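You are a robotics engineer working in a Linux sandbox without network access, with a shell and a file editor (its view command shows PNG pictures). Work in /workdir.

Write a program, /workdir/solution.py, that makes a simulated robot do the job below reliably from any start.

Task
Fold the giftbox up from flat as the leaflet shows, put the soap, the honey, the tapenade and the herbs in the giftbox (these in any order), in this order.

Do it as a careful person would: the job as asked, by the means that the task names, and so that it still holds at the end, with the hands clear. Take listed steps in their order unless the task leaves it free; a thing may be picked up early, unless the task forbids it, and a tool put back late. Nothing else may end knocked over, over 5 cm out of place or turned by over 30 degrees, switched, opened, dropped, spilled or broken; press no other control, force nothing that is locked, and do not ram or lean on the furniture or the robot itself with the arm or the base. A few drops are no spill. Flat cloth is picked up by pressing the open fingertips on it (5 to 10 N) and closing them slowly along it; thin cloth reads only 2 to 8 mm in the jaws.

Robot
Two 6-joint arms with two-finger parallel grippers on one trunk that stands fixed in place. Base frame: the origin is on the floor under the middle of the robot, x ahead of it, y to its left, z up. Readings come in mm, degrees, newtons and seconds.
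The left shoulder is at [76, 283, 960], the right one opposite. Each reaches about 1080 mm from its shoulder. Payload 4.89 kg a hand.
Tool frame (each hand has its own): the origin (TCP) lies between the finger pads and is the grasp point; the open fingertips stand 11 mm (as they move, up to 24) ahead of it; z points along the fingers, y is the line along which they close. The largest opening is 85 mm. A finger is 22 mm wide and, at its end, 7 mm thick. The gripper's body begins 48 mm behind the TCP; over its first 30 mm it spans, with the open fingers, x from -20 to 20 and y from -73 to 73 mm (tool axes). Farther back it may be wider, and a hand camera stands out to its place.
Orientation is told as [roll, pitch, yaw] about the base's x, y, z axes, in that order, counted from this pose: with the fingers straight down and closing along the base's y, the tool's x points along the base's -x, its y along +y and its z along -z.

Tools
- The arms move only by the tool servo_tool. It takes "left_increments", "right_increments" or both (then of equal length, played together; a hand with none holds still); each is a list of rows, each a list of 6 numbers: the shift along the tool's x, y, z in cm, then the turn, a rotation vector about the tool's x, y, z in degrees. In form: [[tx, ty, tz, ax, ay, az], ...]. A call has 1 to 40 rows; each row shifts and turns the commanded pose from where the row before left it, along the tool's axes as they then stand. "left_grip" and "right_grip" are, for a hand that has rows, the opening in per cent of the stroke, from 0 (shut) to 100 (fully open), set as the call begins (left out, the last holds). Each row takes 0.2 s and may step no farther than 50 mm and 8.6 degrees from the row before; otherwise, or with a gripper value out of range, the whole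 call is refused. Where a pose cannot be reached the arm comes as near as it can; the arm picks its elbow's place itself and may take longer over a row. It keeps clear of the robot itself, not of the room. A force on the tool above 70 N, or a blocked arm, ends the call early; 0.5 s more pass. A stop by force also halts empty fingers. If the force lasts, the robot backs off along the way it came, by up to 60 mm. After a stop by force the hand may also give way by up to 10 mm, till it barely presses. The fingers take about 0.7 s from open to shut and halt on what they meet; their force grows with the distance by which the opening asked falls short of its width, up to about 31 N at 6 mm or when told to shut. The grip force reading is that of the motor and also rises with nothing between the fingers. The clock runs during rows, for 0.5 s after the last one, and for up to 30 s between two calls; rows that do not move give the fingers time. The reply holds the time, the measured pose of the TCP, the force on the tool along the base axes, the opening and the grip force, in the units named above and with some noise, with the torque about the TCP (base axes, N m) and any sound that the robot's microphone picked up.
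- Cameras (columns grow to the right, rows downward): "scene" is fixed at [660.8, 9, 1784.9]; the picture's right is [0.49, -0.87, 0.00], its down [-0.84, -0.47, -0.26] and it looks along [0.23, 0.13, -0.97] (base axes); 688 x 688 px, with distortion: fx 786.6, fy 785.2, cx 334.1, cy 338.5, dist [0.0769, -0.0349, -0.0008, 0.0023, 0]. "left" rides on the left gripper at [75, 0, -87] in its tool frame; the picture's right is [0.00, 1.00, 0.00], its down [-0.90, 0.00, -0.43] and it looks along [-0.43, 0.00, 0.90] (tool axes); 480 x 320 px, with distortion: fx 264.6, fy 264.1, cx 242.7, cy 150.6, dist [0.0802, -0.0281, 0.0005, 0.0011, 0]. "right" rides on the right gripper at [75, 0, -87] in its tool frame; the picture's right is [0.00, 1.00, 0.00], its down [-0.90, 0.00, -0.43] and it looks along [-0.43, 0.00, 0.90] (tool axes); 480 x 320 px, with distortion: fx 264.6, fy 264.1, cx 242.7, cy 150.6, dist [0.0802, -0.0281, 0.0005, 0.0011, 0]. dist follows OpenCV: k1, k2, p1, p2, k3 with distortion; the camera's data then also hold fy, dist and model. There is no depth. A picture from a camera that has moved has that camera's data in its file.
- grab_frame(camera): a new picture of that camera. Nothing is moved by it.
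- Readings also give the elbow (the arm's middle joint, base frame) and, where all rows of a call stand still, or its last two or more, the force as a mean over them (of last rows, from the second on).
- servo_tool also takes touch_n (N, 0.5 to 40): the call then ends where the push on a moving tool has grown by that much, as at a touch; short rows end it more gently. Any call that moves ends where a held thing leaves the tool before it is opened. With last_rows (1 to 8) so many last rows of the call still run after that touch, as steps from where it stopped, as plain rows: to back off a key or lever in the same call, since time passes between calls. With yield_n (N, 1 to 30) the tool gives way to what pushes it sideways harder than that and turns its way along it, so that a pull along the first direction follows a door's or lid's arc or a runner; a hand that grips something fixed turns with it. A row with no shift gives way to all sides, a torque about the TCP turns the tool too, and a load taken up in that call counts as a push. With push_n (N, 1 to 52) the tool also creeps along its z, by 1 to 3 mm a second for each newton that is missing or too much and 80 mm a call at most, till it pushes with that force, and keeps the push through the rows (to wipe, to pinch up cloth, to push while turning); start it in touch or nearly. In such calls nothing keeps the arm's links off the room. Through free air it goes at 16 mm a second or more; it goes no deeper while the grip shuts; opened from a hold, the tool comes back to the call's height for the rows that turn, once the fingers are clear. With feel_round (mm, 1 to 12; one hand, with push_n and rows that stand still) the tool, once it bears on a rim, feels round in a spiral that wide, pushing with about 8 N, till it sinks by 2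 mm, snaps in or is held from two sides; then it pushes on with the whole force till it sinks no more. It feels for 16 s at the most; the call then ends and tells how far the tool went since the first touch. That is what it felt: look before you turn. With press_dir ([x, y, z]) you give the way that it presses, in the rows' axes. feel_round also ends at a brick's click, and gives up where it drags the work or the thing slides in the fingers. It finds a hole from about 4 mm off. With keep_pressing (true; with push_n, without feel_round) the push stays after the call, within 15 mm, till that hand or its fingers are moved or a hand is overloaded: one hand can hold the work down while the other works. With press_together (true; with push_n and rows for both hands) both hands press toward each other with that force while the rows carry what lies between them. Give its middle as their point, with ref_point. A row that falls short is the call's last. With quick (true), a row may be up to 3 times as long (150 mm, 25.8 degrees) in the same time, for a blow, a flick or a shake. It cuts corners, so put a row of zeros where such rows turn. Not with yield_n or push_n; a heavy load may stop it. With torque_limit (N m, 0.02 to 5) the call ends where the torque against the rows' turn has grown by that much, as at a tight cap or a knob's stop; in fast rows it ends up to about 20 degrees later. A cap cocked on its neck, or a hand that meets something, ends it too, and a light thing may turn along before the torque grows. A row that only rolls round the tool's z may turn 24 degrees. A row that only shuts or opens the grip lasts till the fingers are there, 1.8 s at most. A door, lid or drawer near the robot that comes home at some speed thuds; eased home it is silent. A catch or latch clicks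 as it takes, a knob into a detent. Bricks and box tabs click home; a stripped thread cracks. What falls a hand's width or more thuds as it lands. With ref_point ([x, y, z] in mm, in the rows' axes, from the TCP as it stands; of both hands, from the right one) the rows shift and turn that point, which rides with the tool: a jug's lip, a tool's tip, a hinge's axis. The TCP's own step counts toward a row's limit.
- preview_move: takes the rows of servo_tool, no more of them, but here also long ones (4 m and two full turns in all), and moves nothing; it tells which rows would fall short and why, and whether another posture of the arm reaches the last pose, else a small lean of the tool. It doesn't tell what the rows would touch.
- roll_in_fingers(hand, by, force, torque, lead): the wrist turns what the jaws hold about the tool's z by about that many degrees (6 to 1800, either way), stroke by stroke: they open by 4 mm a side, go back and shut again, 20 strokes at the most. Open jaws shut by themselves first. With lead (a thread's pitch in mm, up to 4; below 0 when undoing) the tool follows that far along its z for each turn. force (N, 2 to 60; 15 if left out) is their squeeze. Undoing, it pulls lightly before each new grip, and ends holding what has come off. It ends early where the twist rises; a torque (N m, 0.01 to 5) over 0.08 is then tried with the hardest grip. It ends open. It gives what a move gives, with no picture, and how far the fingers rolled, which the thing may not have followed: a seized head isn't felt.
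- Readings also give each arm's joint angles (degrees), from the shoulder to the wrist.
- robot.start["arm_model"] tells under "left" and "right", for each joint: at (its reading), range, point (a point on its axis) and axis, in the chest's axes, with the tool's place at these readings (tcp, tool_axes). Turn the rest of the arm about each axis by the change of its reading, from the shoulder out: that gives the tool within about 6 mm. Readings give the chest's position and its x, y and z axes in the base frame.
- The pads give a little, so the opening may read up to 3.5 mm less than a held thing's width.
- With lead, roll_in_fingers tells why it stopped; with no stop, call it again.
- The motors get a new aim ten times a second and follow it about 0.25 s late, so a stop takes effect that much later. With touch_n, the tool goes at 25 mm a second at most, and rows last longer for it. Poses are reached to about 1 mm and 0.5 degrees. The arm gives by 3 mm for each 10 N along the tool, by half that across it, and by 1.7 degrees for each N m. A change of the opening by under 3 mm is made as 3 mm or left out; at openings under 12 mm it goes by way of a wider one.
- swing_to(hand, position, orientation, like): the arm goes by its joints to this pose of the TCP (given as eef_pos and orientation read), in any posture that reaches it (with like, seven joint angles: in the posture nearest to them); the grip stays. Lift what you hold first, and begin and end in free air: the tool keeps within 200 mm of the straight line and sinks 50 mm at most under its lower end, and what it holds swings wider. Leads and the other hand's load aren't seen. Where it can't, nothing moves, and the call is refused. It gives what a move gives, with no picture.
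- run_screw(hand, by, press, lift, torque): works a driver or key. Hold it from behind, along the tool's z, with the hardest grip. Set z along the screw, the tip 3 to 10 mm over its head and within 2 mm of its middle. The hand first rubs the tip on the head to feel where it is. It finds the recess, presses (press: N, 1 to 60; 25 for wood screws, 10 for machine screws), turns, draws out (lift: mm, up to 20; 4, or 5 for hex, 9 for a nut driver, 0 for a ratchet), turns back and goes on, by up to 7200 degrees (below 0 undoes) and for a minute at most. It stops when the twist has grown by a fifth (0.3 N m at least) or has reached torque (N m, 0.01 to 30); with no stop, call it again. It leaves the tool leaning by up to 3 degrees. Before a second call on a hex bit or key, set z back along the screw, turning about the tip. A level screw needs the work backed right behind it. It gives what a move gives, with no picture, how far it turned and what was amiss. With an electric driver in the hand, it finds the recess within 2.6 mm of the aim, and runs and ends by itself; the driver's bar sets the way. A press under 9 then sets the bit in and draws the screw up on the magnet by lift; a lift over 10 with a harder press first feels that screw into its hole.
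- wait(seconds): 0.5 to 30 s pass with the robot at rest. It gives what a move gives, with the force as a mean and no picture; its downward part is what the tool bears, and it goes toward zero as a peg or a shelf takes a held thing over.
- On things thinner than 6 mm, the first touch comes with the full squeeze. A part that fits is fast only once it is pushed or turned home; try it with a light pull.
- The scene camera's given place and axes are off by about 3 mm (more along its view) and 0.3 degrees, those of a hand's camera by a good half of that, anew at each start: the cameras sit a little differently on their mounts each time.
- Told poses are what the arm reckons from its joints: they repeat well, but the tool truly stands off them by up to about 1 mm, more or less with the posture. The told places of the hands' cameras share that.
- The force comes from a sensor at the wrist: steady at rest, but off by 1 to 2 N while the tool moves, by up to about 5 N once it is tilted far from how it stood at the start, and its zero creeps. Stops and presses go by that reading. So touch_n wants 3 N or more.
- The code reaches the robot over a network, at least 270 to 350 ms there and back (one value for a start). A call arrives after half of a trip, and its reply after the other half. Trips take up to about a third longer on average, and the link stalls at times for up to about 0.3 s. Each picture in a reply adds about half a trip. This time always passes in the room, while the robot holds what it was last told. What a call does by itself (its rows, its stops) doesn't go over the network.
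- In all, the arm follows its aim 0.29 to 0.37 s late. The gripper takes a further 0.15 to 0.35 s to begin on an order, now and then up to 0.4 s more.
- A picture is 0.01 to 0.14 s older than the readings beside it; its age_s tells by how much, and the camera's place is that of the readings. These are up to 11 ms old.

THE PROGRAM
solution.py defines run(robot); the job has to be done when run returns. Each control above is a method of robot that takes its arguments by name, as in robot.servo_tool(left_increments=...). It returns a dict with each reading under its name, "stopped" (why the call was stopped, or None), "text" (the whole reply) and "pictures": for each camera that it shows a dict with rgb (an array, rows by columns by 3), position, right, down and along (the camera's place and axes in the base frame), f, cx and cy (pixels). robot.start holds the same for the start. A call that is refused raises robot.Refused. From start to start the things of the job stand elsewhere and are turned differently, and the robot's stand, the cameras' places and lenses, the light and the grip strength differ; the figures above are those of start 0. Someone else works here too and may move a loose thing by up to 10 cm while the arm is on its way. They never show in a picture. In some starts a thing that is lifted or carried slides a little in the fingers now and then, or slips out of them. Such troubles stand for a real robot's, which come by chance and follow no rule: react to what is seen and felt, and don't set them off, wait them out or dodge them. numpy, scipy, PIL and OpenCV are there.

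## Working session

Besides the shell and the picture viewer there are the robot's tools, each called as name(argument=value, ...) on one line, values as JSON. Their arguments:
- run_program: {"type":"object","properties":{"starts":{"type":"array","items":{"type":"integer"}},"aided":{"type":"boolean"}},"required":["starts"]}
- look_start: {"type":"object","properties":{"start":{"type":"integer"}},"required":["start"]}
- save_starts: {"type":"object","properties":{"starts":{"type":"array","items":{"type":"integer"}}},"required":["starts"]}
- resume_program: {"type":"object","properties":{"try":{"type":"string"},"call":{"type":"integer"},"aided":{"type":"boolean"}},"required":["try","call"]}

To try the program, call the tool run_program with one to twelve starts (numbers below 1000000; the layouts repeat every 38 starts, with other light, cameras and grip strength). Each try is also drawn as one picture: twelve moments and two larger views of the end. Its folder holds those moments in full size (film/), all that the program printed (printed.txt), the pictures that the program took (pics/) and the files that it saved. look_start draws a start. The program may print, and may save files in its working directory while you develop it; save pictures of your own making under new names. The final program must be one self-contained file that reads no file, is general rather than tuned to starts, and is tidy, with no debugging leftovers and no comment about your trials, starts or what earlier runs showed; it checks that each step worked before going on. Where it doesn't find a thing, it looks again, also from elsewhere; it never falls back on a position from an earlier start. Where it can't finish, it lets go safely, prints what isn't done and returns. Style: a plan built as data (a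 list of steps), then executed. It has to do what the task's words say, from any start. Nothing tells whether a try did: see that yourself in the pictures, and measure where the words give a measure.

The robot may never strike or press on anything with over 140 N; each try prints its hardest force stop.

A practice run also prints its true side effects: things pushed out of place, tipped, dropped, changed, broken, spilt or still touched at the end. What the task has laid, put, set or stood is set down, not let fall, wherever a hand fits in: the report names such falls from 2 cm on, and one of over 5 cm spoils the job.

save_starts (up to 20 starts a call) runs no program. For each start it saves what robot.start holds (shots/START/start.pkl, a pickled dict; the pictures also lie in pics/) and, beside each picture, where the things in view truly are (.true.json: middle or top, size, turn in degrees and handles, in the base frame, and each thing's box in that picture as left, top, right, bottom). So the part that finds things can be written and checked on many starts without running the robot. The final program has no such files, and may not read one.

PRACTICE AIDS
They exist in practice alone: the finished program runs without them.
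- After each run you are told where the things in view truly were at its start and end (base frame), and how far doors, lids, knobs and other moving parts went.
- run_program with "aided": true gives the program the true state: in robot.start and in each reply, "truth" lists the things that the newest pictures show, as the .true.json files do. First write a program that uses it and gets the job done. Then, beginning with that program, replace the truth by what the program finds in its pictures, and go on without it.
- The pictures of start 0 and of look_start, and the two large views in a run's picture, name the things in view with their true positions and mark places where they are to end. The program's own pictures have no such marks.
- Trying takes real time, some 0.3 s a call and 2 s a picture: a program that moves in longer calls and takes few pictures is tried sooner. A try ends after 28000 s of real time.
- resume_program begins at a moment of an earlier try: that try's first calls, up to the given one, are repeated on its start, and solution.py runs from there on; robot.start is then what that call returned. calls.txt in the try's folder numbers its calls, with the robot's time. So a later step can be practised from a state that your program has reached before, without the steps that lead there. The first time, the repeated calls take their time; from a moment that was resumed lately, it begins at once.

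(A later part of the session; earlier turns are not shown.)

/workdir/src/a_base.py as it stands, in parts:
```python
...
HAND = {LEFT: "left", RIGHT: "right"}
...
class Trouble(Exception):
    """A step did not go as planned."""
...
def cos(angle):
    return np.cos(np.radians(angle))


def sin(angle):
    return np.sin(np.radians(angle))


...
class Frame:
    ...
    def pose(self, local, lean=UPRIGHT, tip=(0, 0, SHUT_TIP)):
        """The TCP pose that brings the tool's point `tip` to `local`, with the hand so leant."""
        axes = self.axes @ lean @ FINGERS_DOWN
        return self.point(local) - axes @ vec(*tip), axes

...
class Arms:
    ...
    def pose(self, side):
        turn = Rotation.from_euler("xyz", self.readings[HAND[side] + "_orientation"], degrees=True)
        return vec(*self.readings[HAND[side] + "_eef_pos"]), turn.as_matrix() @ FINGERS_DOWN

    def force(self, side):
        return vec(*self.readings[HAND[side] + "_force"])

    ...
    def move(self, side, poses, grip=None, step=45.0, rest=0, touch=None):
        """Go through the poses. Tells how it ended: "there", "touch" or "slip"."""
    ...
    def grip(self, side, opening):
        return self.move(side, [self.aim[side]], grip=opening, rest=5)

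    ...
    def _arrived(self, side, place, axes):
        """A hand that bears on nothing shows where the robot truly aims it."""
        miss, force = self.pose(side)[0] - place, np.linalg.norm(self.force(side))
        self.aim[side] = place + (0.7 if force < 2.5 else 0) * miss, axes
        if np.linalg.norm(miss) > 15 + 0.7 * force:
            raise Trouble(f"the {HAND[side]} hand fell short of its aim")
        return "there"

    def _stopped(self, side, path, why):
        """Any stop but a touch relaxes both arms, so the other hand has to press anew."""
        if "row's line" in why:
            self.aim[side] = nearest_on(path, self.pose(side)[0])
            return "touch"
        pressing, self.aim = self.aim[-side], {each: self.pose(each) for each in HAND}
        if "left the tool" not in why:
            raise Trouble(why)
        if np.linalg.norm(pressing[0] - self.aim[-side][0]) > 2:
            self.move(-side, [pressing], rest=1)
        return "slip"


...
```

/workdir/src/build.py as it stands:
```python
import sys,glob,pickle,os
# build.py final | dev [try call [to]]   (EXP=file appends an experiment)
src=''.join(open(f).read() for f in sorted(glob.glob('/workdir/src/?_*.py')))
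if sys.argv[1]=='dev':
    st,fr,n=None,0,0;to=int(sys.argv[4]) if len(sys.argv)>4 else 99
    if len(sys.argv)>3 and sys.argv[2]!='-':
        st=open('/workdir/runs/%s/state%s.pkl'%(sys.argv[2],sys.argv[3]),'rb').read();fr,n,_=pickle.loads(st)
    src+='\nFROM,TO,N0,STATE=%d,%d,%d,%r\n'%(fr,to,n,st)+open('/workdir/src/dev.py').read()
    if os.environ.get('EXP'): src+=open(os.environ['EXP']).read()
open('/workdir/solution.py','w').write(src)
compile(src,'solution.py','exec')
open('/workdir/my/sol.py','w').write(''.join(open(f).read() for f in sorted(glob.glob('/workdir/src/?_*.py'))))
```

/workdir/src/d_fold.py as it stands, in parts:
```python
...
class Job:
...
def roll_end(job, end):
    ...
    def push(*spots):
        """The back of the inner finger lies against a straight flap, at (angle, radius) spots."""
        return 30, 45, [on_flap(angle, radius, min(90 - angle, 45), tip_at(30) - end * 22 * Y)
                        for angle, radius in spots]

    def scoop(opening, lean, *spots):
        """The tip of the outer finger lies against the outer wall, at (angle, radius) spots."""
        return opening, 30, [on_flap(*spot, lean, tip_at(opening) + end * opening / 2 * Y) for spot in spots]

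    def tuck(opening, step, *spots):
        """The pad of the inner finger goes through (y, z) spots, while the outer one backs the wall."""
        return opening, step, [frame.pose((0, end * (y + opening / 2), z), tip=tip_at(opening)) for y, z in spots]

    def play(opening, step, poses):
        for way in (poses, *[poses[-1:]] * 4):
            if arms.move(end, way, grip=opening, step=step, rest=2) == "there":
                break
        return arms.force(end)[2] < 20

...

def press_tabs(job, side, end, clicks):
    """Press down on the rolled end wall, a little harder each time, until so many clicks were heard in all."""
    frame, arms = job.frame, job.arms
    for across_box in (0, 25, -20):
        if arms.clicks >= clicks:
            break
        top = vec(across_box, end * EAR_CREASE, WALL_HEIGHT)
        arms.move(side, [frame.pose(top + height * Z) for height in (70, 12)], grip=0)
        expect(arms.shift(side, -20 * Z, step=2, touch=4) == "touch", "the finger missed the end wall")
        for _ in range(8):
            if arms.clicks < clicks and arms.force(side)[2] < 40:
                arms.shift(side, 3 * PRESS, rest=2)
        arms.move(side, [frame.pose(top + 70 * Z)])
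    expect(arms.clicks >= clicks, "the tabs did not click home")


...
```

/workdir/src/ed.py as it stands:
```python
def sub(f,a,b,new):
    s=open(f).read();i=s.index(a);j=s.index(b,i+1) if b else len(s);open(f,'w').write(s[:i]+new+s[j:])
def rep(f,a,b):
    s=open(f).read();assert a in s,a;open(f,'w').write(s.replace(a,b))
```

resume_program(try="030_start24", call=168, aided=true)

```text
start 24: the program ran to its end; ended at 560 s after 72 calls; force stops 0; side effects: none; picture: runs/037_start24/film.png
truly, at the start (base frame, mm): giftbox middle [752.0, 115.0, 766.0], turned 104.0 degrees; soap middle [935.0, 192.0, 786.0], turned 110.0 degrees; giftbox inside top [748.0, 114.0, 767.0], turned 104.0 degrees; honey middle [944.0, 82.0, 796.0], turned 95.0 degrees; tapenade middle [927.0, -192.0, 796.0], turned -85.0 degrees; herbs middle [917.0, -82.0, 798.0], turned -85.0 degrees; giftbox right inner wall middle [714.0, 272.0, 766.0], turned to 0.0 degrees (shut 90.0, open 0.0); giftbox right wall top middle [719.0, 249.0, 766.0], turned to 0.0 degrees (shut 90.0, open 0.0); giftbox right back ear middle [645.0, 208.0, 766.0], turned to 0.0 degrees (shut 90.0, open 0.0); giftbox right outer wall middle [725.0, 225.0, 766.0], turned to 0.0 degrees (shut 90.0, open 0.0); giftbox right front ear middle [804.0, 246.0, 766.0], turned to 0.0 degrees (shut 90.0, open 0.0); giftbox back wall middle [671.0, 96.0, 766.0], turned to -0.0 degrees (shut 90.0, open 0.0); giftbox front wall middle [832.0, 135.0, 766.0], turned to 0.0 degrees (shut 90.0, open 0.0); giftbox left inner wall middle [789.0, -41.0, 766.0], turned to 0.0 degrees (shut 90.0, open 0.0); giftbox left back ear middle [699.0, -16.0, 766.0], turned to 0.0 degrees (shut 90.0, open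 0.0); gift tray middle [922.0, -132.0, 771.0], turned -85.0 degrees
truly, at the end (base frame, mm): giftbox middle [690.0, 48.0, 766.0], turned -91.0 degrees; soap middle [935.0, 192.0, 786.0], turned 110.0 degrees; giftbox inside top [694.0, 48.0, 767.0], turned -91.0 degrees; honey middle [944.0, 82.0, 796.0], turned 95.0 degrees; tapenade middle [927.0, -192.0, 796.0], turned -85.0 degrees; herbs middle [917.0, -82.0, 798.0], turned -85.0 degrees; giftbox right wall top middle [689.0, -41.0, 810.0], turned to 89.1 degrees (shut 90.0, open 0.0); giftbox right front ear middle [654.0, -40.0, 787.0], turned to 89.5 degrees (shut 90.0, open 0.0); giftbox left wall top middle [691.0, 137.0, 810.0], turned to 88.5 degrees (shut 90.0, open 0.0); giftbox right outer wall middle [689.0, -43.0, 788.0], turned to 89.4 degrees (shut 90.0, open 0.0); giftbox right inner wall middle [689.0, -38.0, 789.0], turned to 89.9 degrees (shut 90.0, open 0.0); giftbox left outer wall middle [691.0, 139.0, 788.0], turned to 89.4 degrees (shut 90.0, open 0.0); giftbox left inner wall middle [691.0, 134.0, 789.0], turned to 90.5 degrees (shut 90.0, open 0.0); giftbox front wall middle [629.0, 49.0, 788.0], turned to 90.1 degrees (shut 90.0, open 0.0); giftbox back wall middle [751.0, 47.0, 788.0], turned to 90.2 degrees (shut 90.0, open 0.0); gift tray middle [922.0, -132.0, 771.0], turned -85.0 degrees
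truly, parts that move: giftbox right inner wall turns from 90 (shut) to 0 (open) degrees: 0 at the start, 0 to 107.2 on the way, 89.9 at the end; giftbox right wall top turns from 90 (shut) to 0 (open) degrees: 0 at the start, 0 to 102.5 on the way, 89.1 at the end; giftbox right back ear turns from 90 (shut) to 0 (open) degrees: 0 at the start, -8.8 to 151.6 on the way, 89.5 at the end; giftbox right outer wall turns from 90 (shut) to 0 (open) degrees: 0 at the start, 0 to 90.6 on the way, 89.4 at the end; giftbox right front ear turns from 90 (shut) to 0 (open) degrees: 0 at the start, -6.8 to 169.4 on the way, 89.5 at the end; giftbox back wall turns from 90 (shut) to 0 (open) degrees: -0 at the start, -0 to 142.1 on the way, 90.2 at the end; giftbox front wall turns from 90 (shut) to 0 (open) degrees: 0 at the start, 0 to 141 on the way, 90.1 at the end; giftbox left inner wall turns from 90 (shut) to 0 (open) degrees: 0 at the start, 0 to 105.8 on the way, 90.5 at the end
```

```bash
cd /workdir/runs; cat 037_start24/log.txt | cut -c1-250
```

```text
STEP 11 roll the left end wall over and lock it call 168 t 0
 .169 r [622.7 -40.  835.7] F [ 0.4 -0.3  0.9] w 52.4 oF -0.7 
 .170 r [623.5 -40.4 832. ] F [ 0.5 -0.1  3.4] w 44.0 oF -0.6 
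 .171 r [623.1 -37.9 828.6] F [ 0.3 -0.8  4.3] w 34.0 oF -0.6 
 .172 r [622.9 -28.5 823. ] F [ 0.7 -1.   4.7] w 27.2 oF -0.8 
 .173 r [623.1 -27.2 819.7] F [-0.1 -1.3 16.4] w 24.5 oF -0.8 
 .174 l [ 626.7  189.7 1000.2] F [ 0.5  0.6 -0.9] w 85.2 oF 16.5 
  PIN q0.92 [625.4  50.5 765.1] -0.5 w-1=88 w+1=93 o+1=36 o-1=41 ERR [-0.6  0.5  0.1] 0.5
 .176 l [625.9 242.1 807.4] F [0.5 0.7 1.8] w 29.6 oF 10.1  BW=92 FW=92
 .177 l [626.3 164.2 868.5] F [ 1.   0.8 -1.2] w 29.6 oF 10.8  LOW=88
 .178 l [625.4 129.6 834.4] F [1.1 0.5 0.9] w 29.6 oF 10.5  LOW=90 LWT=80
 .179 l [625.  128.8 822.2] F [1.7 0.  1.9] w 29.6 oF 10.6  LOW=90 LWT=103
 .180 l [625.1 134.  802.1] F [ 0.6 -2.   2.5] w 21.2 oF 10.6  LIW=55 LOW=90 LWT=104
 .181 l [625.8 133.  798.4] F [ 0.6 -8.2  9.8] w 20.4 oF 10.3  LIW=56 LOW=90 LWT=104
 .182 l [625.5 135.7 798.3] F [-0.6 -4.4  8. ] w 17.2 oF 9.6  LIW=65 LOW=89 LWT=98
 .183 l [625.7 137.3 798.3] F [ 0.5 -3.7  6.4] w 13.9 oF 9.7  LIW=84 LOW=89 LWT=85
 .184 l [625.2 136.7 794.4] F [ 1.3  0.2 -1.4] w 14.5 oF 9.9  LIW=86 LOW=89 LWT=83
 .185 l [625.3 140.1 797.2] F [ 0.6  2.3 -2.8] w 6.5 oF 10.4  LIW=106 LOW=90 LWT=74
 .186 l [625.1 139.1 797.5] F [ 1.1 -0.2 -0.9] w 80.1 oF 9.6  LIW=102 LOW=90 LWT=77
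 .187 l [ 579.5  401.4 1000.5] F [ 0.6 -0.1 -1.5] w 80.1 oF 9.9 
 .188 r [622.9 -28.7 942.6] F [ 0.7 -0.6 -0.3] w 22.8 oF -0.8 
 .189 r [ 550.4  125.2 1028.9] F [-0.1 -0.6  0.3] w 85.2 oF -0.9 
 .191 r [ 644.4  -24.9 1037.7] F [0.9 0.5 1. ] w 84.8 oF -0.7 
  SURVEYr q0.98 [622.1  53.6 765.1] -0.1 w-1=88 w+1=88 o+1=90 o-1=40 ERR [-1.9  1.6  0.1] 0.9 BW=91 FW=84 LBE=90 LFE=90 LIW=97 LOW=89 LWT=82 RBE=88 RFE=91 ROW=40
 .193 r [622.5 142.4 845. ] F [ 0.5 -0.1  0.8] w 0.0 oF -1.4 
 .194 r [622.4 142.3 835.4] F [ 0.3 -0.2  1.3] w 0.0 oF -1.3 touch
 .195 r [622.4 142.4 834.9] F [-0.5 -0.8  5.4] w 0.0 oF -1.2 
  TEXT 195 ['heard: click, click']
 .196 r [622.2 142.2 902.8] F [ 0.4 -0.5  0.2] w 0.0 oF -1.2 
STEP 12 roll the right end wall over and lock it call 196 t 452.5
 .197 r [ 578.7 -300.6  998.5] F [ 1.1 -0.2  0.7] w 0.0 oF -0.7 
 .198 l [623.3  87.3 851.8] F [0.5 0.3 1.3] w 0.0 oF 0.1 
 .199 l [621.8  87.2 798.3] F [0.7 0.5 1.3] w 0.0 oF 0.2 
 .200 l [622.1  87.1 793.2] F [0.6 0.4 2.2] w 0.0 oF 0.2 touch
 .201 l [621.6  87.6 792.5] F [-0.7  0.7 21.3] w 0.0 oF 0.1 
 .202 r [ 621.5  -86.2 1000.2] F [ 0.3 -0.1  0. ] w 84.8 oF 21.4 
  PIN q0.83 [625.3  53.7 765.1] -1.3 w-1=88 w+1=88 o+1=90 o-1=40 ERR [1.3 1.7 0.1] -0.3
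 .204 r [ 621.6 -137.4  807.5] F [-0.4 -0.8 -0.6] w 29.9 oF 21.5  BW=90 FW=87 LIW=91 LOW=89 LWT=88
 .205 r [622.4 -60.7 867.9] F [0.7 0.2 0.5] w 29.9 oF 21.7  BW=90 FW=87 LIW=91 LOW=89 LWT=88 ROW=90
 .206 r [622.  -26.2 834.2] F [2.  0.2 2.7] w 30.4 oF 21.1  LIW=91 LOW=89 LWT=88 ROW=90 RWT=80
 .207 r [622.1 -25.6 823.3] F [ 0.6 -2.5  3.9] w 27.5 oF 21.2  LIW=91 LOW=89 LWT=88 ROW=91 RWT=102
 .208 r [622.3 -30.5 802.9] F [0.8 0.4 1.5] w 21.6 oF 3.1 stopped in row 8 (right hand): the held thing left the tool LIW=91 LOW=89 LWT=88 RIW=50 ROW=90 RWT=102
 .209 l [621.6  87.7 792.5] F [-3.8  2.3 24.4] w 0.0 oF 0.5  LIW=91 LOW=89 LWT=88 RIW=50 ROW=90 RWT=102
 .210 r [622.  -30.4 803. ] F [1.5 0.2 1.7] w 21.6 oF 24.9  LIW=91 LOW=89 LWT=88 RIW=50 ROW=90 RWT=102
 .211 r [622.2 -33.5 797.6] F [ 0.2 -1.5  2.7] w 16.3 oF 3.9 stopped in row 5 (right hand): the held thing left the tool LIW=91 LOW=89 LWT=88 RIW=72 ROW=89 RWT=92
 .212 l [621.7  88.  792.5] F [-2.4  2.2 23.1] w 0.0 oF 3.7  LIW=91 LOW=89 LWT=88 RIW=75 ROW=89 RWT=90
 .213 r [622.6 -32.6 797.6] F [ 0.6 -5.9  7.2] w 16.0 oF 22.9  LIW=91 LOW=89 LWT=88 RIW=81 ROW=90 RWT=85
 .214 r [621.9 -33.2 795.1] F [-1.2 -2.   3.4] w 15.1 oF 23.4  LIW=91 LOW=89 LWT=88 RIW=84 ROW=90 RWT=84
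 .215 r [622.  -37.1 795.6] F [ 1.3 -6.3  1.8] w 6.5 oF 23.1  LIW=91 LOW=89 LWT=88 RIW=107 ROW=90 RWT=73
 .216 r [622.1 -37.  795.8] F [ 0.7 -0.2  0.3] w 79.6 oF 23.2  LIW=91 LOW=89 LWT=88 RIW=97 ROW=89 RWT=82
 .217 r [ 580.  -297.1 1002.4] F [1.2 1.1 0.3] w 79.6 oF 23.5 
 .218 l [621.1  87.2 913.5] F [0.6 0.6 0.4] w 0.0 oF 0.1 
 .219 l [ 548.6  -21.7 1027.9] F [ 0.1 -0.7 -0.2] w 85.2 oF 0.5 
 .221 l [ 642.6  128.8 1038.2] F [ 0.4 -0.4 -0.9] w 85.2 oF -0.1 
  SURVEYl q0.99 [622.6  52.2 765.1] 0.1 w-1=88 w+1=88 o+1=90 o-1=90 ERR [-1.4  1.2  0.1] 1.1 BW=90 FW=87 LBE=90 LFE=90 LIW=91 LOW=89 LWT=88 RBE=90 RFE=90 RIW=97 ROW=89 RWT=82
 .223 l [622.1 -36.6 844.3] F [ 1.  -0.1 -0.5] w 0.0 oF 0.8 
 .224 l [622.4 -36.4 835.4] F [ 0.7 -0.2  0.3] w 0.0 oF 0.6 touch
  TEXT 224 ['heard: click, click']
 .225 l [623.1 -36.  902.5] F [ 0.8 -0.4 -1.4] w 0.0 oF 0.7 
STEP 13 slide the giftbox back from the edge call 225 t 519.2
 .226 l [ 579.3  400.2 1000.8] F [ 0.8 -0.4 -1.1] w 0.0 oF 0.3 
 .227 r [557.2  52.5 844.3] F [0.9 0.8 0.3] w 44.9 oF -1.1 
 .228 r [562.4  52.1 804.2] F [0.4 0.3 0.8] w 44.4 oF -1.2 
 .229 r [562.4  52.2 804.3] F [0.4 0.5 0.7] w 2.0 oF -1.2 
 .230 r [629.3  49.8 804.3] F [ 0.3  0.2 -0.2] w 2.0 oF -1.2 
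 .231 r [629.3  49.8 804.2] F [ 0.4  0.3 -0.1] w 44.0 oF -1.3 
 .232 r [629.4  49.7 914.7] F [ 0.8 -0.1 -0.3] w 44.0 oF -1.2 
 .233 r [ 615.7  125.9 1027.5] F [ 0.6 -0.5  0.2] w 85.2 oF -1.2 
 .235 r [ 710.7  -25.9 1038.7] F [1.4 0.5 0.8] w 85.2 oF -1.3 
  SURVEYr q0.96 [688.3  49.1 765.1] -0.4 w-1=88 w+1=88 o+1=90 o-1=90 ERR [-1.7  1.1  0.1] 0.6 BW=90 FW=90 LBE=90 LFE=90 LIW=90 LOW=89 LWT=88 RBE=90 RFE=90 RIW=90 ROW=89 RWT=89
 .237 r [ 580.5 -300.5 1002.1] F [0.7 0.2 0.4] w 85.2 oF -0.7 
 .238 l [ 914.2  399.7 1057.5] F [ 0.9 -0.8 -1.1] w 0.0 oF 0.3 
  TEXT 238 ['left hand out of reach, approached as far as the arm can: row 8 (row 8: joint 3 at its end (1 is at the shoulder); short by 18.0 mm and 0.0 degrees)']
the left hand fell short of its aim t: 555.2
left_eef_pos: [914.2, 399.7, 1057.5]
left_orientation: [0.0, -0.1, 0.1]
left_force: [0.9, -0.8, -1.1]
left_torque: [0.1, 0.13, 0.0]
left_grip_width: 0.0
left_grip_force: 17.1
left_joint angles: [-7.7, 64.4, 0.0, 2.1, 66.7, 90.0, -7.6]
left_elbow: [440.9, 463.9, 1144.0]
left hand out of reach, approached as far as the arm can: row 8 (row 8: joint 3 at its end (1 is at the shoulder); short by 18.0 mm and 0.0 degrees)
right_eef_pos: [580.8, -300.6, 1002.0]
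right_orientation: [-0.5, -0.2, -0.1]
right_force: [0.5, 0.3, 0.3]
right_torque: [-0.04, 0.1, 0.01]
right_grip_width: 85.2
right_grip_force: 0.0
right_joint angles: [-1.4, 6.8, 0.0, 103.9, 110.8, 90.5, -1.3]
right_elbow: [110.0, -414.0, 1382.0]
left joints allow a turn about the tool's z of: [160.0, -180.0]
chest position: [0.3, 0.1, 960.0]
chest axes: [[1.0, 0.0, -0.0003], [0.0, 1.0, -0.0001], [0.0003, 0.0001, 1.0]]
 .239 l [508.4 399.6 986.9] F [ 1.2  0.  -1. ] w 0.0 oF 0.7 
the left hand fell short of its aim
 .240 l [558.9 400.  996.3] F [ 0.7 -1.1 -0.9] w 0.0 oF 0.4 
Trouble when trying to take the hands clear: the left hand fell short of its aim.
Not done: take the hands clear.
```

```bash
cd /workdir/src && python3 - <<'E'
from ed import *
sub('a_base.py','''        self.aim[side] = place + (0.7''','''    def _stopped''','''        if np.linalg.norm(miss) > 15 + 0.7 * force:
            self.aim[side] = self.pose(side)
            raise Trouble(f"the {HAND[side]} hand fell short of its aim")
        self.aim[side] = place + (0.7 if force < 2.5 else 0) * miss, axes
        return "there"

''')
sub('d_fold.py','''    def play(opening, step, poses):''','''def press_tabs''','''    def play(strokes, most):
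        """Tells whether the card gave way to every stroke under so many newtons."""
        for opening, step, poses in strokes:
            for way in (poses, *[poses[-1:]] * 4):
                if arms.move(end, way, grip=opening, step=step, rest=2) == "there":
                    break
            if arms.force(end)[2] > most:
                return False
        return True

    if job.box["top", end] + job.box["inner", end] < 45:
        over = [push((50, 170), (25, 115), (31, 80)), push(*((angle, 80) for angle in range(36, 91, 6))),
                tuck(30, 5, *((98 + 33 * cos(angle), 45.6 + 33 * sin(angle)) for angle in range(105, 181, 15)))]
    else:
        over = [scoop(80, 55, (45, 130), (16, 60), *((angle, 37) for angle in range(16, 51, 8))),
                scoop(56, 48, *((angle, 34) for angle in range(54, 85, 6))),
                *(scoop(opening, lean, (86, 34)) for opening, lean in ((46, 35), (37, 22), (31, 10)))]
    if play([*over, tuck(28, 4, (65, 34))], 10):
        for _ in range(2):
            play([tuck(21, 4, (72, 25), (74, 13)), tuck(18, 3, (76, 6)),
                  tuck(12, 3, (81, 6)), tuck(0, 3, (88.6, 5))], 30)
            if arms.opening(end) < 8:
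                break
    arms.grip(end, 80)


''')
E
python3 build.py dev
```

```text
(no output)
```

run_program(starts=[5,8,10,12,14,15], aided=true)

```text
start 5: the program ran to its end; ended at 668 s after 314 calls; force stops 0; side effects: none; picture: runs/038_start5/film.png
truly, at the start (base frame, mm): giftbox middle [722.0, 27.0, 766.0], turned 103.0 degrees; soap middle [892.0, 220.0, 786.0], turned -83.0 degrees; giftbox inside top [718.0, 26.0, 767.0], turned 103.0 degrees; honey middle [907.0, 329.0, 796.0], turned -98.0 degrees; tapenade middle [934.0, -143.0, 796.0], turned -94.0 degrees; herbs middle [942.0, -33.0, 798.0], turned -94.0 degrees; giftbox left back ear middle [667.0, -103.0, 766.0], turned to 0.0 degrees (shut 90.0, open 0.0); giftbox back wall middle [641.0, 9.0, 766.0], turned to -0.0 degrees (shut 90.0, open 0.0); giftbox right inner wall middle [687.0, 185.0, 766.0], turned to 0.0 degrees (shut 90.0, open 0.0); giftbox left wall top middle [752.0, -107.0, 766.0], turned to 0.0 degrees (shut 90.0, open 0.0); giftbox left outer wall middle [746.0, -83.0, 766.0], turned to 0.0 degrees (shut 90.0, open 0.0); giftbox left inner wall middle [757.0, -130.0, 766.0], turned to 0.0 degrees (shut 90.0, open 0.0); giftbox right wall top middle [692.0, 161.0, 766.0], turned to 0.0 degrees (shut 90.0, open 0.0); giftbox right outer wall middle [697.0, 137.0, 766.0], turned to 0.0 degrees (shut 90.0, open 0.0); giftbox right front ear middle [776.0, 157.0, 766.0], turned to 0.0 degrees (shut 90.0, open 0.0); giftbox right back ear middle [617.0, 122.0, 766.0], turned to 0.0 degrees (shut 90.0, open 0.0)
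truly, at the end (base frame, mm): giftbox middle [688.0, 48.0, 766.0], turned -91.0 degrees; soap middle [717.0, 75.0, 780.0], turned -91.0 degrees; giftbox inside top [692.0, 48.0, 767.0], turned -91.0 degrees; honey middle [712.0, 3.0, 790.0], turned -98.0 degrees; tapenade middle [657.0, 4.0, 790.0], turned -95.0 degrees; herbs middle [662.0, 87.0, 792.0], turned -95.0 degrees; giftbox right wall top middle [686.0, -40.0, 810.0], turned to 88.9 degrees (shut 90.0, open 0.0); giftbox left wall top middle [689.0, 137.0, 810.0], turned to 88.5 degrees (shut 90.0, open 0.0); giftbox right outer wall middle [686.0, -43.0, 788.0], turned to 89.4 degrees (shut 90.0, open 0.0); giftbox left outer wall middle [689.0, 139.0, 788.0], turned to 89.4 degrees (shut 90.0, open 0.0); giftbox right inner wall middle [686.0, -38.0, 788.0], turned to 90.2 degrees (shut 90.0, open 0.0); giftbox left inner wall middle [689.0, 134.0, 788.0], turned to 90.6 degrees (shut 90.0, open 0.0); giftbox front wall middle [627.0, 49.0, 788.0], turned to 90.2 degrees (shut 90.0, open 0.0); gift tray middle [899.0, 270.0, 771.0], turned -98.0 degrees; giftbox back wall middle [749.0, 47.0, 788.0], turned to 89.4 degrees (shut 90.0, open 0.0)
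truly, parts that move: giftbox left back ear turns from 90 (shut) to 0 (open) degrees: 0 at the start, -11.2 to 154.7 on the way, 89.5 at the end; giftbox back wall turns from 90 (shut) to 0 (open) degrees: -0 at the start, -0 to 143.2 on the way, 89.4 at the end; giftbox right inner wall turns from 90 (shut) to 0 (open) degrees: 0 at the start, 0 to 107.8 on the way, 90.2 at the end; giftbox left wall top turns from 90 (shut) to 0 (open) degrees: 0 at the start, 0 to 103.8 on the way, 88.5 at the end; giftbox left outer wall turns from 90 (shut) to 0 (open) degrees: 0 at the start, 0 to 90.3 on the way, 89.4 at the end; giftbox left inner wall turns from 90 (shut) to 0 (open) degrees: 0 at the start, 0 to 107.1 on the way, 90.6 at the end; giftbox right wall top turns from 90 (shut) to 0 (open) degrees: 0 at the start, 0 to 103.6 on the way, 88.9 at the end; giftbox right outer wall turns from 90 (shut) to 0 (open) degrees: 0 at the start, 0 to 90.5 on the way, 89.4 at the end

start 8: the program ran to its end; ended at 725 s after 320 calls; force stops 0; side effects: none; picture: runs/038_start8/film.png
truly, at the start (base frame, mm): giftbox middle [778.0, 27.0, 766.0], turned 113.0 degrees; soap middle [993.0, 158.0, 786.0], turned -76.0 degrees; giftbox inside top [774.0, 25.0, 767.0], turned 113.0 degrees; honey middle [995.0, 268.0, 796.0], turned -91.0 degrees; tapenade middle [946.0, -188.0, 796.0], turned -102.0 degrees; herbs middle [969.0, -80.0, 798.0], turned -102.0 degrees; giftbox left back ear middle [747.0, -111.0, 766.0], turned to 0.0 degrees (shut 90.0, open 0.0); giftbox back wall middle [701.0, -5.0, 766.0], turned to -0.0 degrees (shut 90.0, open 0.0); giftbox left wall top middle [831.0, -100.0, 766.0], turned to 0.0 degrees (shut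 90.0, open 0.0); giftbox left inner wall middle [840.0, -122.0, 766.0], turned to 0.0 degrees (shut 90.0, open 0.0); giftbox left outer wall middle [822.0, -77.0, 766.0], turned to 0.0 degrees (shut 90.0, open 0.0); giftbox right inner wall middle [715.0, 176.0, 766.0], turned to 0.0 degrees (shut 90.0, open 0.0); giftbox right back ear middle [658.0, 101.0, 766.0], turned to 0.0 degrees (shut 90.0, open 0.0); giftbox right wall top middle [724.0, 154.0, 766.0], turned to 0.0 degrees (shut 90.0, open 0.0); giftbox right outer wall middle [734.0, 131.0, 766.0], turned to 0.0 degrees (shut 90.0, open 0.0); giftbox left front ear middle [897.0, -47.0, 766.0], turned to 0.0 degrees (shut 90.0, open 0.0)
truly, at the end (base frame, mm): giftbox middle [740.0, 49.0, 766.0], turned -91.0 degrees; soap middle [768.0, 78.0, 780.0], turned -91.0 degrees; giftbox inside top [744.0, 49.0, 767.0], turned -91.0 degrees; honey middle [763.0, 5.0, 790.0], turned -91.0 degrees; tapenade middle [711.0, 6.0, 790.0], turned -102.0 degrees; herbs middle [712.0, 86.0, 792.0], turned -102.0 degrees; giftbox right wall top middle [739.0, -39.0, 810.0], turned to 87.9 degrees (shut 90.0, open 0.0); giftbox left wall top middle [742.0, 138.0, 810.0], turned to 88.5 degrees (shut 90.0, open 0.0); giftbox right outer wall middle [739.0, -42.0, 788.0], turned to 89.4 degrees (shut 90.0, open 0.0); giftbox right inner wall middle [739.0, -37.0, 789.0], turned to 91.5 degrees (shut 90.0, open 0.0); giftbox left outer wall middle [742.0, 140.0, 788.0], turned to 89.4 degrees (shut 90.0, open 0.0); giftbox left inner wall middle [742.0, 135.0, 788.0], turned to 90.6 degrees (shut 90.0, open 0.0); giftbox front wall middle [679.0, 50.0, 788.0], turned to 90.1 degrees (shut 90.0, open 0.0)
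truly, parts that move: giftbox left back ear turns from 90 (shut) to 0 (open) degrees: 0 at the start, -11.6 to 154.6 on the way, 89.5 at the end; giftbox back wall turns from 90 (shut) to 0 (open) degrees: -0 at the start, -0 to 143.4 on the way, 89.9 at the end; giftbox left wall top turns from 90 (shut) to 0 (open) degrees: 0 at the start, 0 to 103.2 on the way, 88.5 at the end; giftbox left inner wall turns from 90 (shut) to 0 (open) degrees: 0 at the start, 0 to 106.1 on the way, 90.6 at the end; giftbox left outer wall turns from 90 (shut) to 0 (open) degrees: 0 at the start, 0 to 90.1 on the way, 89.4 at the end; giftbox right inner wall turns from 90 (shut) to 0 (open) degrees: 0 at the start, 0 to 92.7 on the way, 91.5 at the end; giftbox right back ear turns from 90 (shut) to 0 (open) degrees: 0 at the start, -11.6 to 156.6 on the way, 89.5 at the end; giftbox right wall top turns from 90 (shut) to 0 (open) degrees: 0 at the start, 0 to 103.7 on the way, 87.9 at the end

start 10: the program ran to its end; ended at 698 s after 325 calls; force stops 0; side effects: none; picture: runs/038_start10/film.png
truly, at the start (base frame, mm): giftbox middle [819.0, 107.0, 766.0], turned -105.0 degrees; soap middle [996.0, 164.0, 786.0], turned -74.0 degrees; giftbox inside top [823.0, 106.0, 767.0], turned -105.0 degrees; honey middle [995.0, 274.0, 796.0], turned -89.0 degrees; tapenade middle [986.0, -192.0, 796.0], turned -91.0 degrees; herbs middle [988.0, -82.0, 798.0], turned -91.0 degrees; giftbox left front ear middle [769.0, 239.0, 766.0], turned to 0.0 degrees (shut 90.0, open 0.0); giftbox left inner wall middle [860.0, 263.0, 766.0], turned to 0.0 degrees (shut 90.0, open 0.0); giftbox left wall top middle [854.0, 240.0, 766.0], turned to 0.0 degrees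 (shut 90.0, open 0.0); giftbox left outer wall middle [848.0, 216.0, 766.0], turned to 0.0 degrees (shut 90.0, open 0.0); giftbox front wall middle [739.0, 128.0, 766.0], turned to 0.0 degrees (shut 90.0, open 0.0); giftbox right front ear middle [711.0, 17.0, 766.0], turned to 0.0 degrees (shut 90.0, open 0.0); giftbox left back ear middle [927.0, 198.0, 766.0], turned to 0.0 degrees (shut 90.0, open 0.0); giftbox right inner wall middle [778.0, -49.0, 766.0], turned to 0.0 degrees (shut 90.0, open 0.0); giftbox right wall top middle [784.0, -26.0, 766.0], turned to 0.0 degrees (shut 90.0, open 0.0); giftbox right outer wall middle [790.0, -2.0, 766.0], turned to 0.0 degrees (shut 90.0, open 0.0)
truly, at the end (base frame, mm): giftbox middle [739.0, 51.0, 766.0], turned 89.0 degrees; soap middle [770.0, 78.0, 780.0], turned -92.0 degrees; giftbox inside top [735.0, 51.0, 767.0], turned 89.0 degrees; honey middle [761.0, 7.0, 790.0], turned -90.0 degrees; tapenade middle [710.0, 9.0, 790.0], turned -92.0 degrees; herbs middle [711.0, 89.0, 792.0], turned -92.0 degrees; giftbox left wall top middle [737.0, -38.0, 810.0], turned to 88.6 degrees (shut 90.0, open 0.0); giftbox right wall top middle [741.0, 140.0, 810.0], turned to 88.5 degrees (shut 90.0, open 0.0); giftbox left outer wall middle [737.0, -40.0, 788.0], turned to 89.4 degrees (shut 90.0, open 0.0); giftbox right outer wall middle [741.0, 142.0, 788.0], turned to 89.4 degrees (shut 90.0, open 0.0); giftbox left inner wall middle [737.0, -35.0, 788.0], turned to 90.4 degrees (shut 90.0, open 0.0); giftbox right inner wall middle [741.0, 137.0, 788.0], turned to 90.6 degrees (shut 90.0, open 0.0); giftbox back wall middle [678.0, 52.0, 788.0], turned to 90.4 degrees (shut 90.0, open 0.0)
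truly, parts that move: giftbox left front ear turns from 90 (shut) to 0 (open) degrees: 0 at the start, -12.1 to 159.1 on the way, 89.5 at the end; giftbox left inner wall turns from 90 (shut) to 0 (open) degrees: 0 at the start, 0 to 104.2 on the way, 90.4 at the end; giftbox left wall top turns from 90 (shut) to 0 (open) degrees: 0 at the start, 0 to 103.6 on the way, 88.6 at the end; giftbox left outer wall turns from 90 (shut) to 0 (open) degrees: 0 at the start, 0 to 90.6 on the way, 89.4 at the end; giftbox front wall turns from 90 (shut) to 0 (open) degrees: 0 at the start, 0 to 143.7 on the way, 90.1 at the end; giftbox right front ear turns from 90 (shut) to 0 (open) degrees: 0 at the start, -12.1 to 157.2 on the way, 89.5 at the end; giftbox left back ear turns from 90 (shut) to 0 (open) degrees: 0 at the start, -10.7 to 159.4 on the way, 89.5 at the end; giftbox right inner wall turns from 90 (shut) to 0 (open) degrees: 0 at the start, 0 to 105.8 on the way, 90.6 at the end

start 12: the program ran to its end; ended at 620 s after 278 calls; force stops 0; side effects: none; picture: runs/038_start12/film.png
truly, at the start (base frame, mm): giftbox middle [780.0, 24.0, 766.0], turned -113.0 degrees; soap middle [993.0, 158.0, 786.0], turned -76.0 degrees; giftbox inside top [784.0, 23.0, 767.0], turned -113.0 degrees; honey middle [995.0, 268.0, 796.0], turned -91.0 degrees; tapenade middle [979.0, -192.0, 796.0], turned -98.0 degrees; herbs middle [994.0, -83.0, 798.0], turned -98.0 degrees; giftbox left front ear middle [750.0, 162.0, 766.0], turned to 0.0 degrees (shut 90.0, open 0.0); giftbox left inner wall middle [844.0, 172.0, 766.0], turned to 0.0 degrees (shut 90.0, open 0.0); giftbox left wall top middle [834.0, 150.0, 766.0], turned to 0.0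 degrees (shut 90.0, open 0.0); giftbox left outer wall middle [825.0, 128.0, 766.0], turned to 0.0 degrees (shut 90.0, open 0.0); giftbox front wall middle [704.0, 57.0, 766.0], turned to 0.0 degrees (shut 90.0, open 0.0); giftbox right front ear middle [660.0, -49.0, 766.0], turned to 0.0 degrees (shut 90.0, open 0.0); giftbox right inner wall middle [716.0, -124.0, 766.0], turned to 0.0 degrees (shut 90.0, open 0.0); giftbox left back ear middle [900.0, 97.0, 766.0], turned to 0.0 degrees (shut 90.0, open 0.0); giftbox right wall top middle [726.0, -102.0, 766.0], turned to 0.0 degrees (shut 90.0, open 0.0); giftbox right outer wall middle [735.0, -80.0, 766.0], turned to 0.0 degrees (shut 90.0, open 0.0)
truly, at the end (base frame, mm): giftbox middle [677.0, 34.0, 766.0], turned 89.0 degrees; soap middle [993.0, 158.0, 786.0], turned -76.0 degrees; giftbox inside top [673.0, 34.0, 767.0], turned 89.0 degrees; honey middle [995.0, 268.0, 796.0], turned -91.0 degrees; tapenade middle [979.0, -192.0, 796.0], turned -98.0 degrees; herbs middle [994.0, -83.0, 798.0], turned -98.0 degrees; giftbox left inner wall middle [675.0, -111.0, 812.0], turned to 1.3 degrees (shut 90.0, open 0.0); giftbox left wall top middle [675.0, -93.0, 796.0], turned to 1.3 degrees (shut 90.0, open 0.0); giftbox right inner wall middle [679.0, 161.0, 824.0], turned to -42.8 degrees (shut 90.0, open 0.0); giftbox left back ear middle [635.0, -57.0, 792.0], turned to 84.1 degrees (shut 90.0, open 0.0); giftbox left outer wall middle [676.0, -74.0, 780.0], turned to 39.7 degrees (shut 90.0, open 0.0); giftbox right back ear middle [638.0, 126.0, 792.0], turned to 82.6 degrees (shut 90.0, open 0.0); giftbox left front ear middle [716.0, -58.0, 792.0], turned to 84.7 degrees (shut 90.0, open 0.0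); giftbox right outer wall middle [679.0, 138.0, 783.0], turned to 51.6 degrees (shut 90.0, open 0.0); giftbox right front ear middle [719.0, 125.0, 792.0], turned to 82.5 degrees (shut 90.0, open 0.0); giftbox back wall middle [611.0, 35.0, 787.0], turned to 76.1 degrees (shut 90.0, open 0.0)
truly, parts that move: giftbox left front ear turns from 90 (shut) to 0 (open) degrees: 0 at the start, -14.2 to 159.2 on the way, 84.7 at the end; giftbox left inner wall turns from 90 (shut) to 0 (open) degrees: 0 at the start, 0 to 2.9 on the way, 1.3 at the end; giftbox left wall top turns from 90 (shut) to 0 (open) degrees: 0 at the start, 0 to 4 on the way, 1.3 at the end; giftbox left outer wall turns from 90 (shut) to 0 (open) degrees: 0 at the start, 0 to 83 on the way, 39.7 at the end; giftbox front wall turns from 90 (shut) to 0 (open) degrees: 0 at the start, 0 to 144.7 on the way, 76.8 at the end; giftbox right front ear turns from 90 (shut) to 0 (open) degrees: 0 at the start, -14.2 to 155.4 on the way, 82.5 at the end; giftbox right inner wall turns from 90 (shut) to 0 (open) degrees: 0 at the start, -100.9 to 13.8 on the way, -42.8 at the end; giftbox left back ear turns from 90 (shut) to 0 (open) degrees: 0 at the start, -11.4 to 158.7 on the way, 84.1 at the end

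start 14: the program ran to its end; ended at 670 s after 310 calls; force stops 0; side effects: none; picture: runs/038_start14/film.png
truly, at the start (base frame, mm): giftbox middle [796.0, 95.0, 766.0], turned -98.0 degrees; soap middle [993.0, 158.0, 786.0], turned -76.0 degrees; giftbox inside top [800.0, 94.0, 767.0], turned -98.0 degrees; honey middle [995.0, 268.0, 796.0], turned -91.0 degrees; tapenade middle [986.0, -192.0, 796.0], turned -91.0 degrees; herbs middle [988.0, -82.0, 798.0], turned -91.0 degrees; giftbox left front ear middle [731.0, 219.0, 766.0], turned to 0.0 degrees (shut 90.0, open 0.0); giftbox front wall middle [714.0, 106.0, 766.0], turned to 0.0 degrees (shut 90.0, open 0.0); giftbox left wall top middle [815.0, 231.0, 766.0], turned to 0.0 degrees (shut 90.0, open 0.0); giftbox left inner wall middle [818.0, 254.0, 766.0], turned to 0.0 degrees (shut 90.0, open 0.0); giftbox left outer wall middle [812.0, 207.0, 766.0], turned to 0.0 degrees (shut 90.0, open 0.0); giftbox right front ear middle [700.0, -8.0, 766.0], turned to 0.0 degrees (shut 90.0, open 0.0); giftbox right inner wall middle [775.0, -65.0, 766.0], turned to 0.0 degrees (shut 90.0, open 0.0); giftbox right wall top middle [778.0, -41.0, 766.0], turned to 0.0 degrees (shut 90.0, open 0.0)
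truly, at the end (base frame, mm): giftbox middle [740.0, 50.0, 766.0], turned 89.0 degrees; soap middle [766.0, 77.0, 780.0], turned -91.0 degrees; giftbox inside top [736.0, 50.0, 767.0], turned 89.0 degrees; honey middle [766.0, 5.0, 790.0], turned -91.0 degrees; tapenade middle [712.0, 6.0, 790.0], turned -91.0 degrees; herbs middle [712.0, 86.0, 792.0], turned -96.0 degrees; giftbox left wall top middle [739.0, -39.0, 810.0], turned to 87.8 degrees (shut 90.0, open 0.0); giftbox right wall top middle [742.0, 138.0, 810.0], turned to 88.5 degrees (shut 90.0, open 0.0); giftbox left outer wall middle [739.0, -42.0, 788.0], turned to 89.4 degrees (shut 90.0, open 0.0); giftbox right outer wall middle [742.0, 141.0, 788.0], turned to 89.4 degrees (shut 90.0, open 0.0); giftbox left inner wall middle [739.0, -37.0, 789.0], turned to 91.8 degrees (shut 90.0, open 0.0); giftbox right inner wall middle [742.0, 135.0, 788.0], turned to 90.6 degrees (shut 90.0, open 0.0); giftbox back wall middle [679.0, 50.0, 788.0], turned to 90.1 degrees (shut 90.0, open 0.0)
truly, parts that move: giftbox left front ear turns from 90 (shut) to 0 (open) degrees: 0 at the start, -20 to 161 on the way, 89.5 at the end; giftbox front wall turns from 90 (shut) to 0 (open) degrees: 0 at the start, 0 to 146.9 on the way, 90.6 at the end; giftbox left wall top turns from 90 (shut) to 0 (open) degrees: 0 at the start, 0 to 103.4 on the way, 87.8 at the end; giftbox left inner wall turns from 90 (shut) to 0 (open) degrees: 0 at the start, 0 to 92.9 on the way, 91.8 at the end; giftbox left outer wall turns from 90 (shut) to 0 (open) degrees: 0 at the start, 0 to 90.6 on the way, 89.4 at the end; giftbox right front ear turns from 90 (shut) to 0 (open) degrees: 0 at the start, -20 to 155.6 on the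 way, 89.5 at the end; giftbox right inner wall turns from 90 (shut) to 0 (open) degrees: 0 at the start, 0 to 95 on the way, 90.6 at the end; giftbox right wall top turns from 90 (shut) to 0 (open) degrees: 0 at the start, 0 to 103.1 on the way, 88.5 at the end

start 15: the program ran to its end; ended at 739 s after 334 calls; force stops 0; side effects: none; picture: runs/038_start15/film.png
truly, at the start (base frame, mm): giftbox middle [706.0, 57.0, 766.0], turned 68.0 degrees; soap middle [938.0, 168.0, 786.0], turned -74.0 degrees; giftbox inside top [703.0, 58.0, 767.0], turned 68.0 degrees; honey middle [937.0, 278.0, 796.0], turned -89.0 degrees; tapenade middle [936.0, -192.0, 796.0], turned -91.0 degrees; herbs middle [938.0, -82.0, 798.0], turned -91.0 degrees; giftbox right back ear middle [674.0, 194.0, 766.0], turned to 0.0 degrees (shut 90.0, open 0.0); giftbox left inner wall middle [646.0, -93.0, 766.0], turned to 0.0 degrees (shut 90.0, open 0.0); giftbox left wall top middle [655.0, -71.0, 766.0], turned to 0.0 degrees (shut 90.0, open 0.0); giftbox right inner wall middle [767.0, 206.0, 766.0], turned to 0.0 degrees (shut 90.0, open 0.0); giftbox left front ear middle [739.0, -80.0, 766.0], turned to 0.0 degrees (shut 90.0, open 0.0); giftbox right wall top middle [758.0, 184.0, 766.0], turned to 0.0 degrees (shut 90.0, open 0.0); giftbox right outer wall middle [749.0, 162.0, 766.0], turned to 0.0 degrees (shut 90.0, open 0.0); giftbox left outer wall middle [664.0, -48.0, 766.0], turned to 0.0 degrees (shut 90.0, open 0.0); giftbox back wall middle [629.0, 88.0, 766.0], turned to -0.0 degrees (shut 90.0, open 0.0); giftbox left back ear middle [588.0, -19.0, 766.0], turned to 0.0 degrees (shut 90.0, open 0.0)
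truly, at the end (base frame, mm): giftbox middle [688.0, 48.0, 766.0], turned -91.0 degrees; soap middle [718.0, 79.0, 780.0], turned -91.0 degrees; giftbox inside top [692.0, 48.0, 767.0], turned -91.0 degrees; honey middle [713.0, 6.0, 790.0], turned -90.0 degrees; tapenade middle [658.0, 3.0, 790.0], turned -92.0 degrees; herbs middle [661.0, 85.0, 792.0], turned -92.0 degrees; giftbox right wall top middle [686.0, -40.0, 810.0], turned to 88.7 degrees (shut 90.0, open 0.0); giftbox left wall top middle [690.0, 137.0, 810.0], turned to 88.6 degrees (shut 90.0, open 0.0); giftbox right outer wall middle [686.0, -43.0, 788.0], turned to 89.4 degrees (shut 90.0, open 0.0); giftbox right inner wall middle [687.0, -38.0, 788.0], turned to 90.4 degrees (shut 90.0, open 0.0); giftbox left outer wall middle [690.0, 139.0, 788.0], turned to 89.4 degrees (shut 90.0, open 0.0); giftbox left inner wall middle [690.0, 134.0, 788.0], turned to 90.5 degrees (shut 90.0, open 0.0); giftbox front wall middle [627.0, 50.0, 788.0], turned to 90.1 degrees (shut 90.0, open 0.0); giftbox back wall middle [750.0, 47.0, 788.0], turned to 89.4 degrees (shut 90.0, open 0.0)
truly, parts that move: giftbox right back ear turns from 90 (shut) to 0 (open) degrees: 0 at the start, -14 to 158.3 on the way, 89.5 at the end; giftbox left inner wall turns from 90 (shut) to 0 (open) degrees: 0 at the start, 0 to 106.6 on the way, 90.5 at the end; giftbox left wall top turns from 90 (shut) to 0 (open) degrees: 0 at the start, 0 to 103 on the way, 88.6 at the end; giftbox right inner wall turns from 90 (shut) to 0 (open) degrees: 0 at the start, 0 to 107.8 on the way, 90.4 at the end; giftbox left front ear turns from 90 (shut) to 0 (open) degrees: 0 at the start, -11 to 157.3 on the way, 89.5 at the end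; giftbox right wall top turns from 90 (shut) to 0 (open) degrees: 0 at the start, 0 to 103.7 on the way, 88.7 at the end; giftbox right outer wall turns from 90 (shut) to 0 (open) degrees: 0 at the start, 0 to 90.6 on the way, 89.4 at the end; giftbox left outer wall turns from 90 (shut) to 0 (open) degrees: 0 at the start, 0 to 89.9 on the way, 89.4 at the end
```

```bash
cd /workdir/my; python3 s.py 6
```

```text
038_start10 surv 17 q 0.93 err 1.6@15 pin 0.85 watch 0.87 fit .97 .91 .98 .89 in 1.00 1.00 1.00 1.00 F 19@6 The job is done.
   step 11 call .189 TEXT 189 ['heard: click, click']
   step 12 call .214 TEXT 214 ['heard: click, click']
038_start12 surv 17 q 0.77 err 6.3@11 pin 0.86 watch 0 fit in F 31@11 Not done: roll the left end wall over and lock it; roll the 
   step 11 call .176 TROUBLE Trouble('the end wall sprang open again')
   step 11 call .212 TROUBLE Trouble('the finger missed the end wall')
   step 11 call .247 TROUBLE Trouble('the finger missed the end wall')
   step 11 call .276 TROUBLE Trouble('the end wall sprang open again')
038_start14 surv 16 q 0.92 err 2.4@11 pin 0.81 watch 0.87 fit .98 .96 .98 .94 in 1.00 1.00 1.00 1.00 F 23@12 The job is done.
   step 3 call .29 TEXT 29 ['right hand out of reach, approached as far as the arm can: row 11 (row 11: joint 3 at its end (1 is at the shoulder); short by 6.0 mm and 1.
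   step 11 call .175 TEXT 175 ['heard: click, click']
   step 12 call .193 TEXT 193 ['heard: click, click']
038_start15 surv 17 q 0.89 err 2.0@16 pin 0.84 watch 0.86 fit .98 .94 .97 .99 .95 in 1.00 1.00 1.00 1.00 F 21@12 The job is done.
   step 11 call .173 TEXT 173 ['heard: click, click']
   step 12 call .200 TEXT 200 ['heard: click, click']
   step 14 call .225 TROUBLE Trouble('the soap slipped out')
038_start5 surv 16 q 0.87 err 3.3@15 pin 0.87 watch 0.85 fit .98 .96 .99 .93 in 1.00 1.00 1.00 1.00 F 22@12 The job is done.
   step 11 call .176 TEXT 176 ['heard: click, click']
   step 12 call .203 TEXT 203 ['heard: click, click']
038_start8 surv 17 q 0.98 err 2.0@11 pin 0.78 watch 0.87 fit .98 .96 .99 .91 in 1.00 1.00 1.00 1.00 F 21@12 The job is done.
   step 11 call .185 TEXT 185 ['heard: click, click']
   step 12 call .203 TEXT 203 ['heard: click, click']
```

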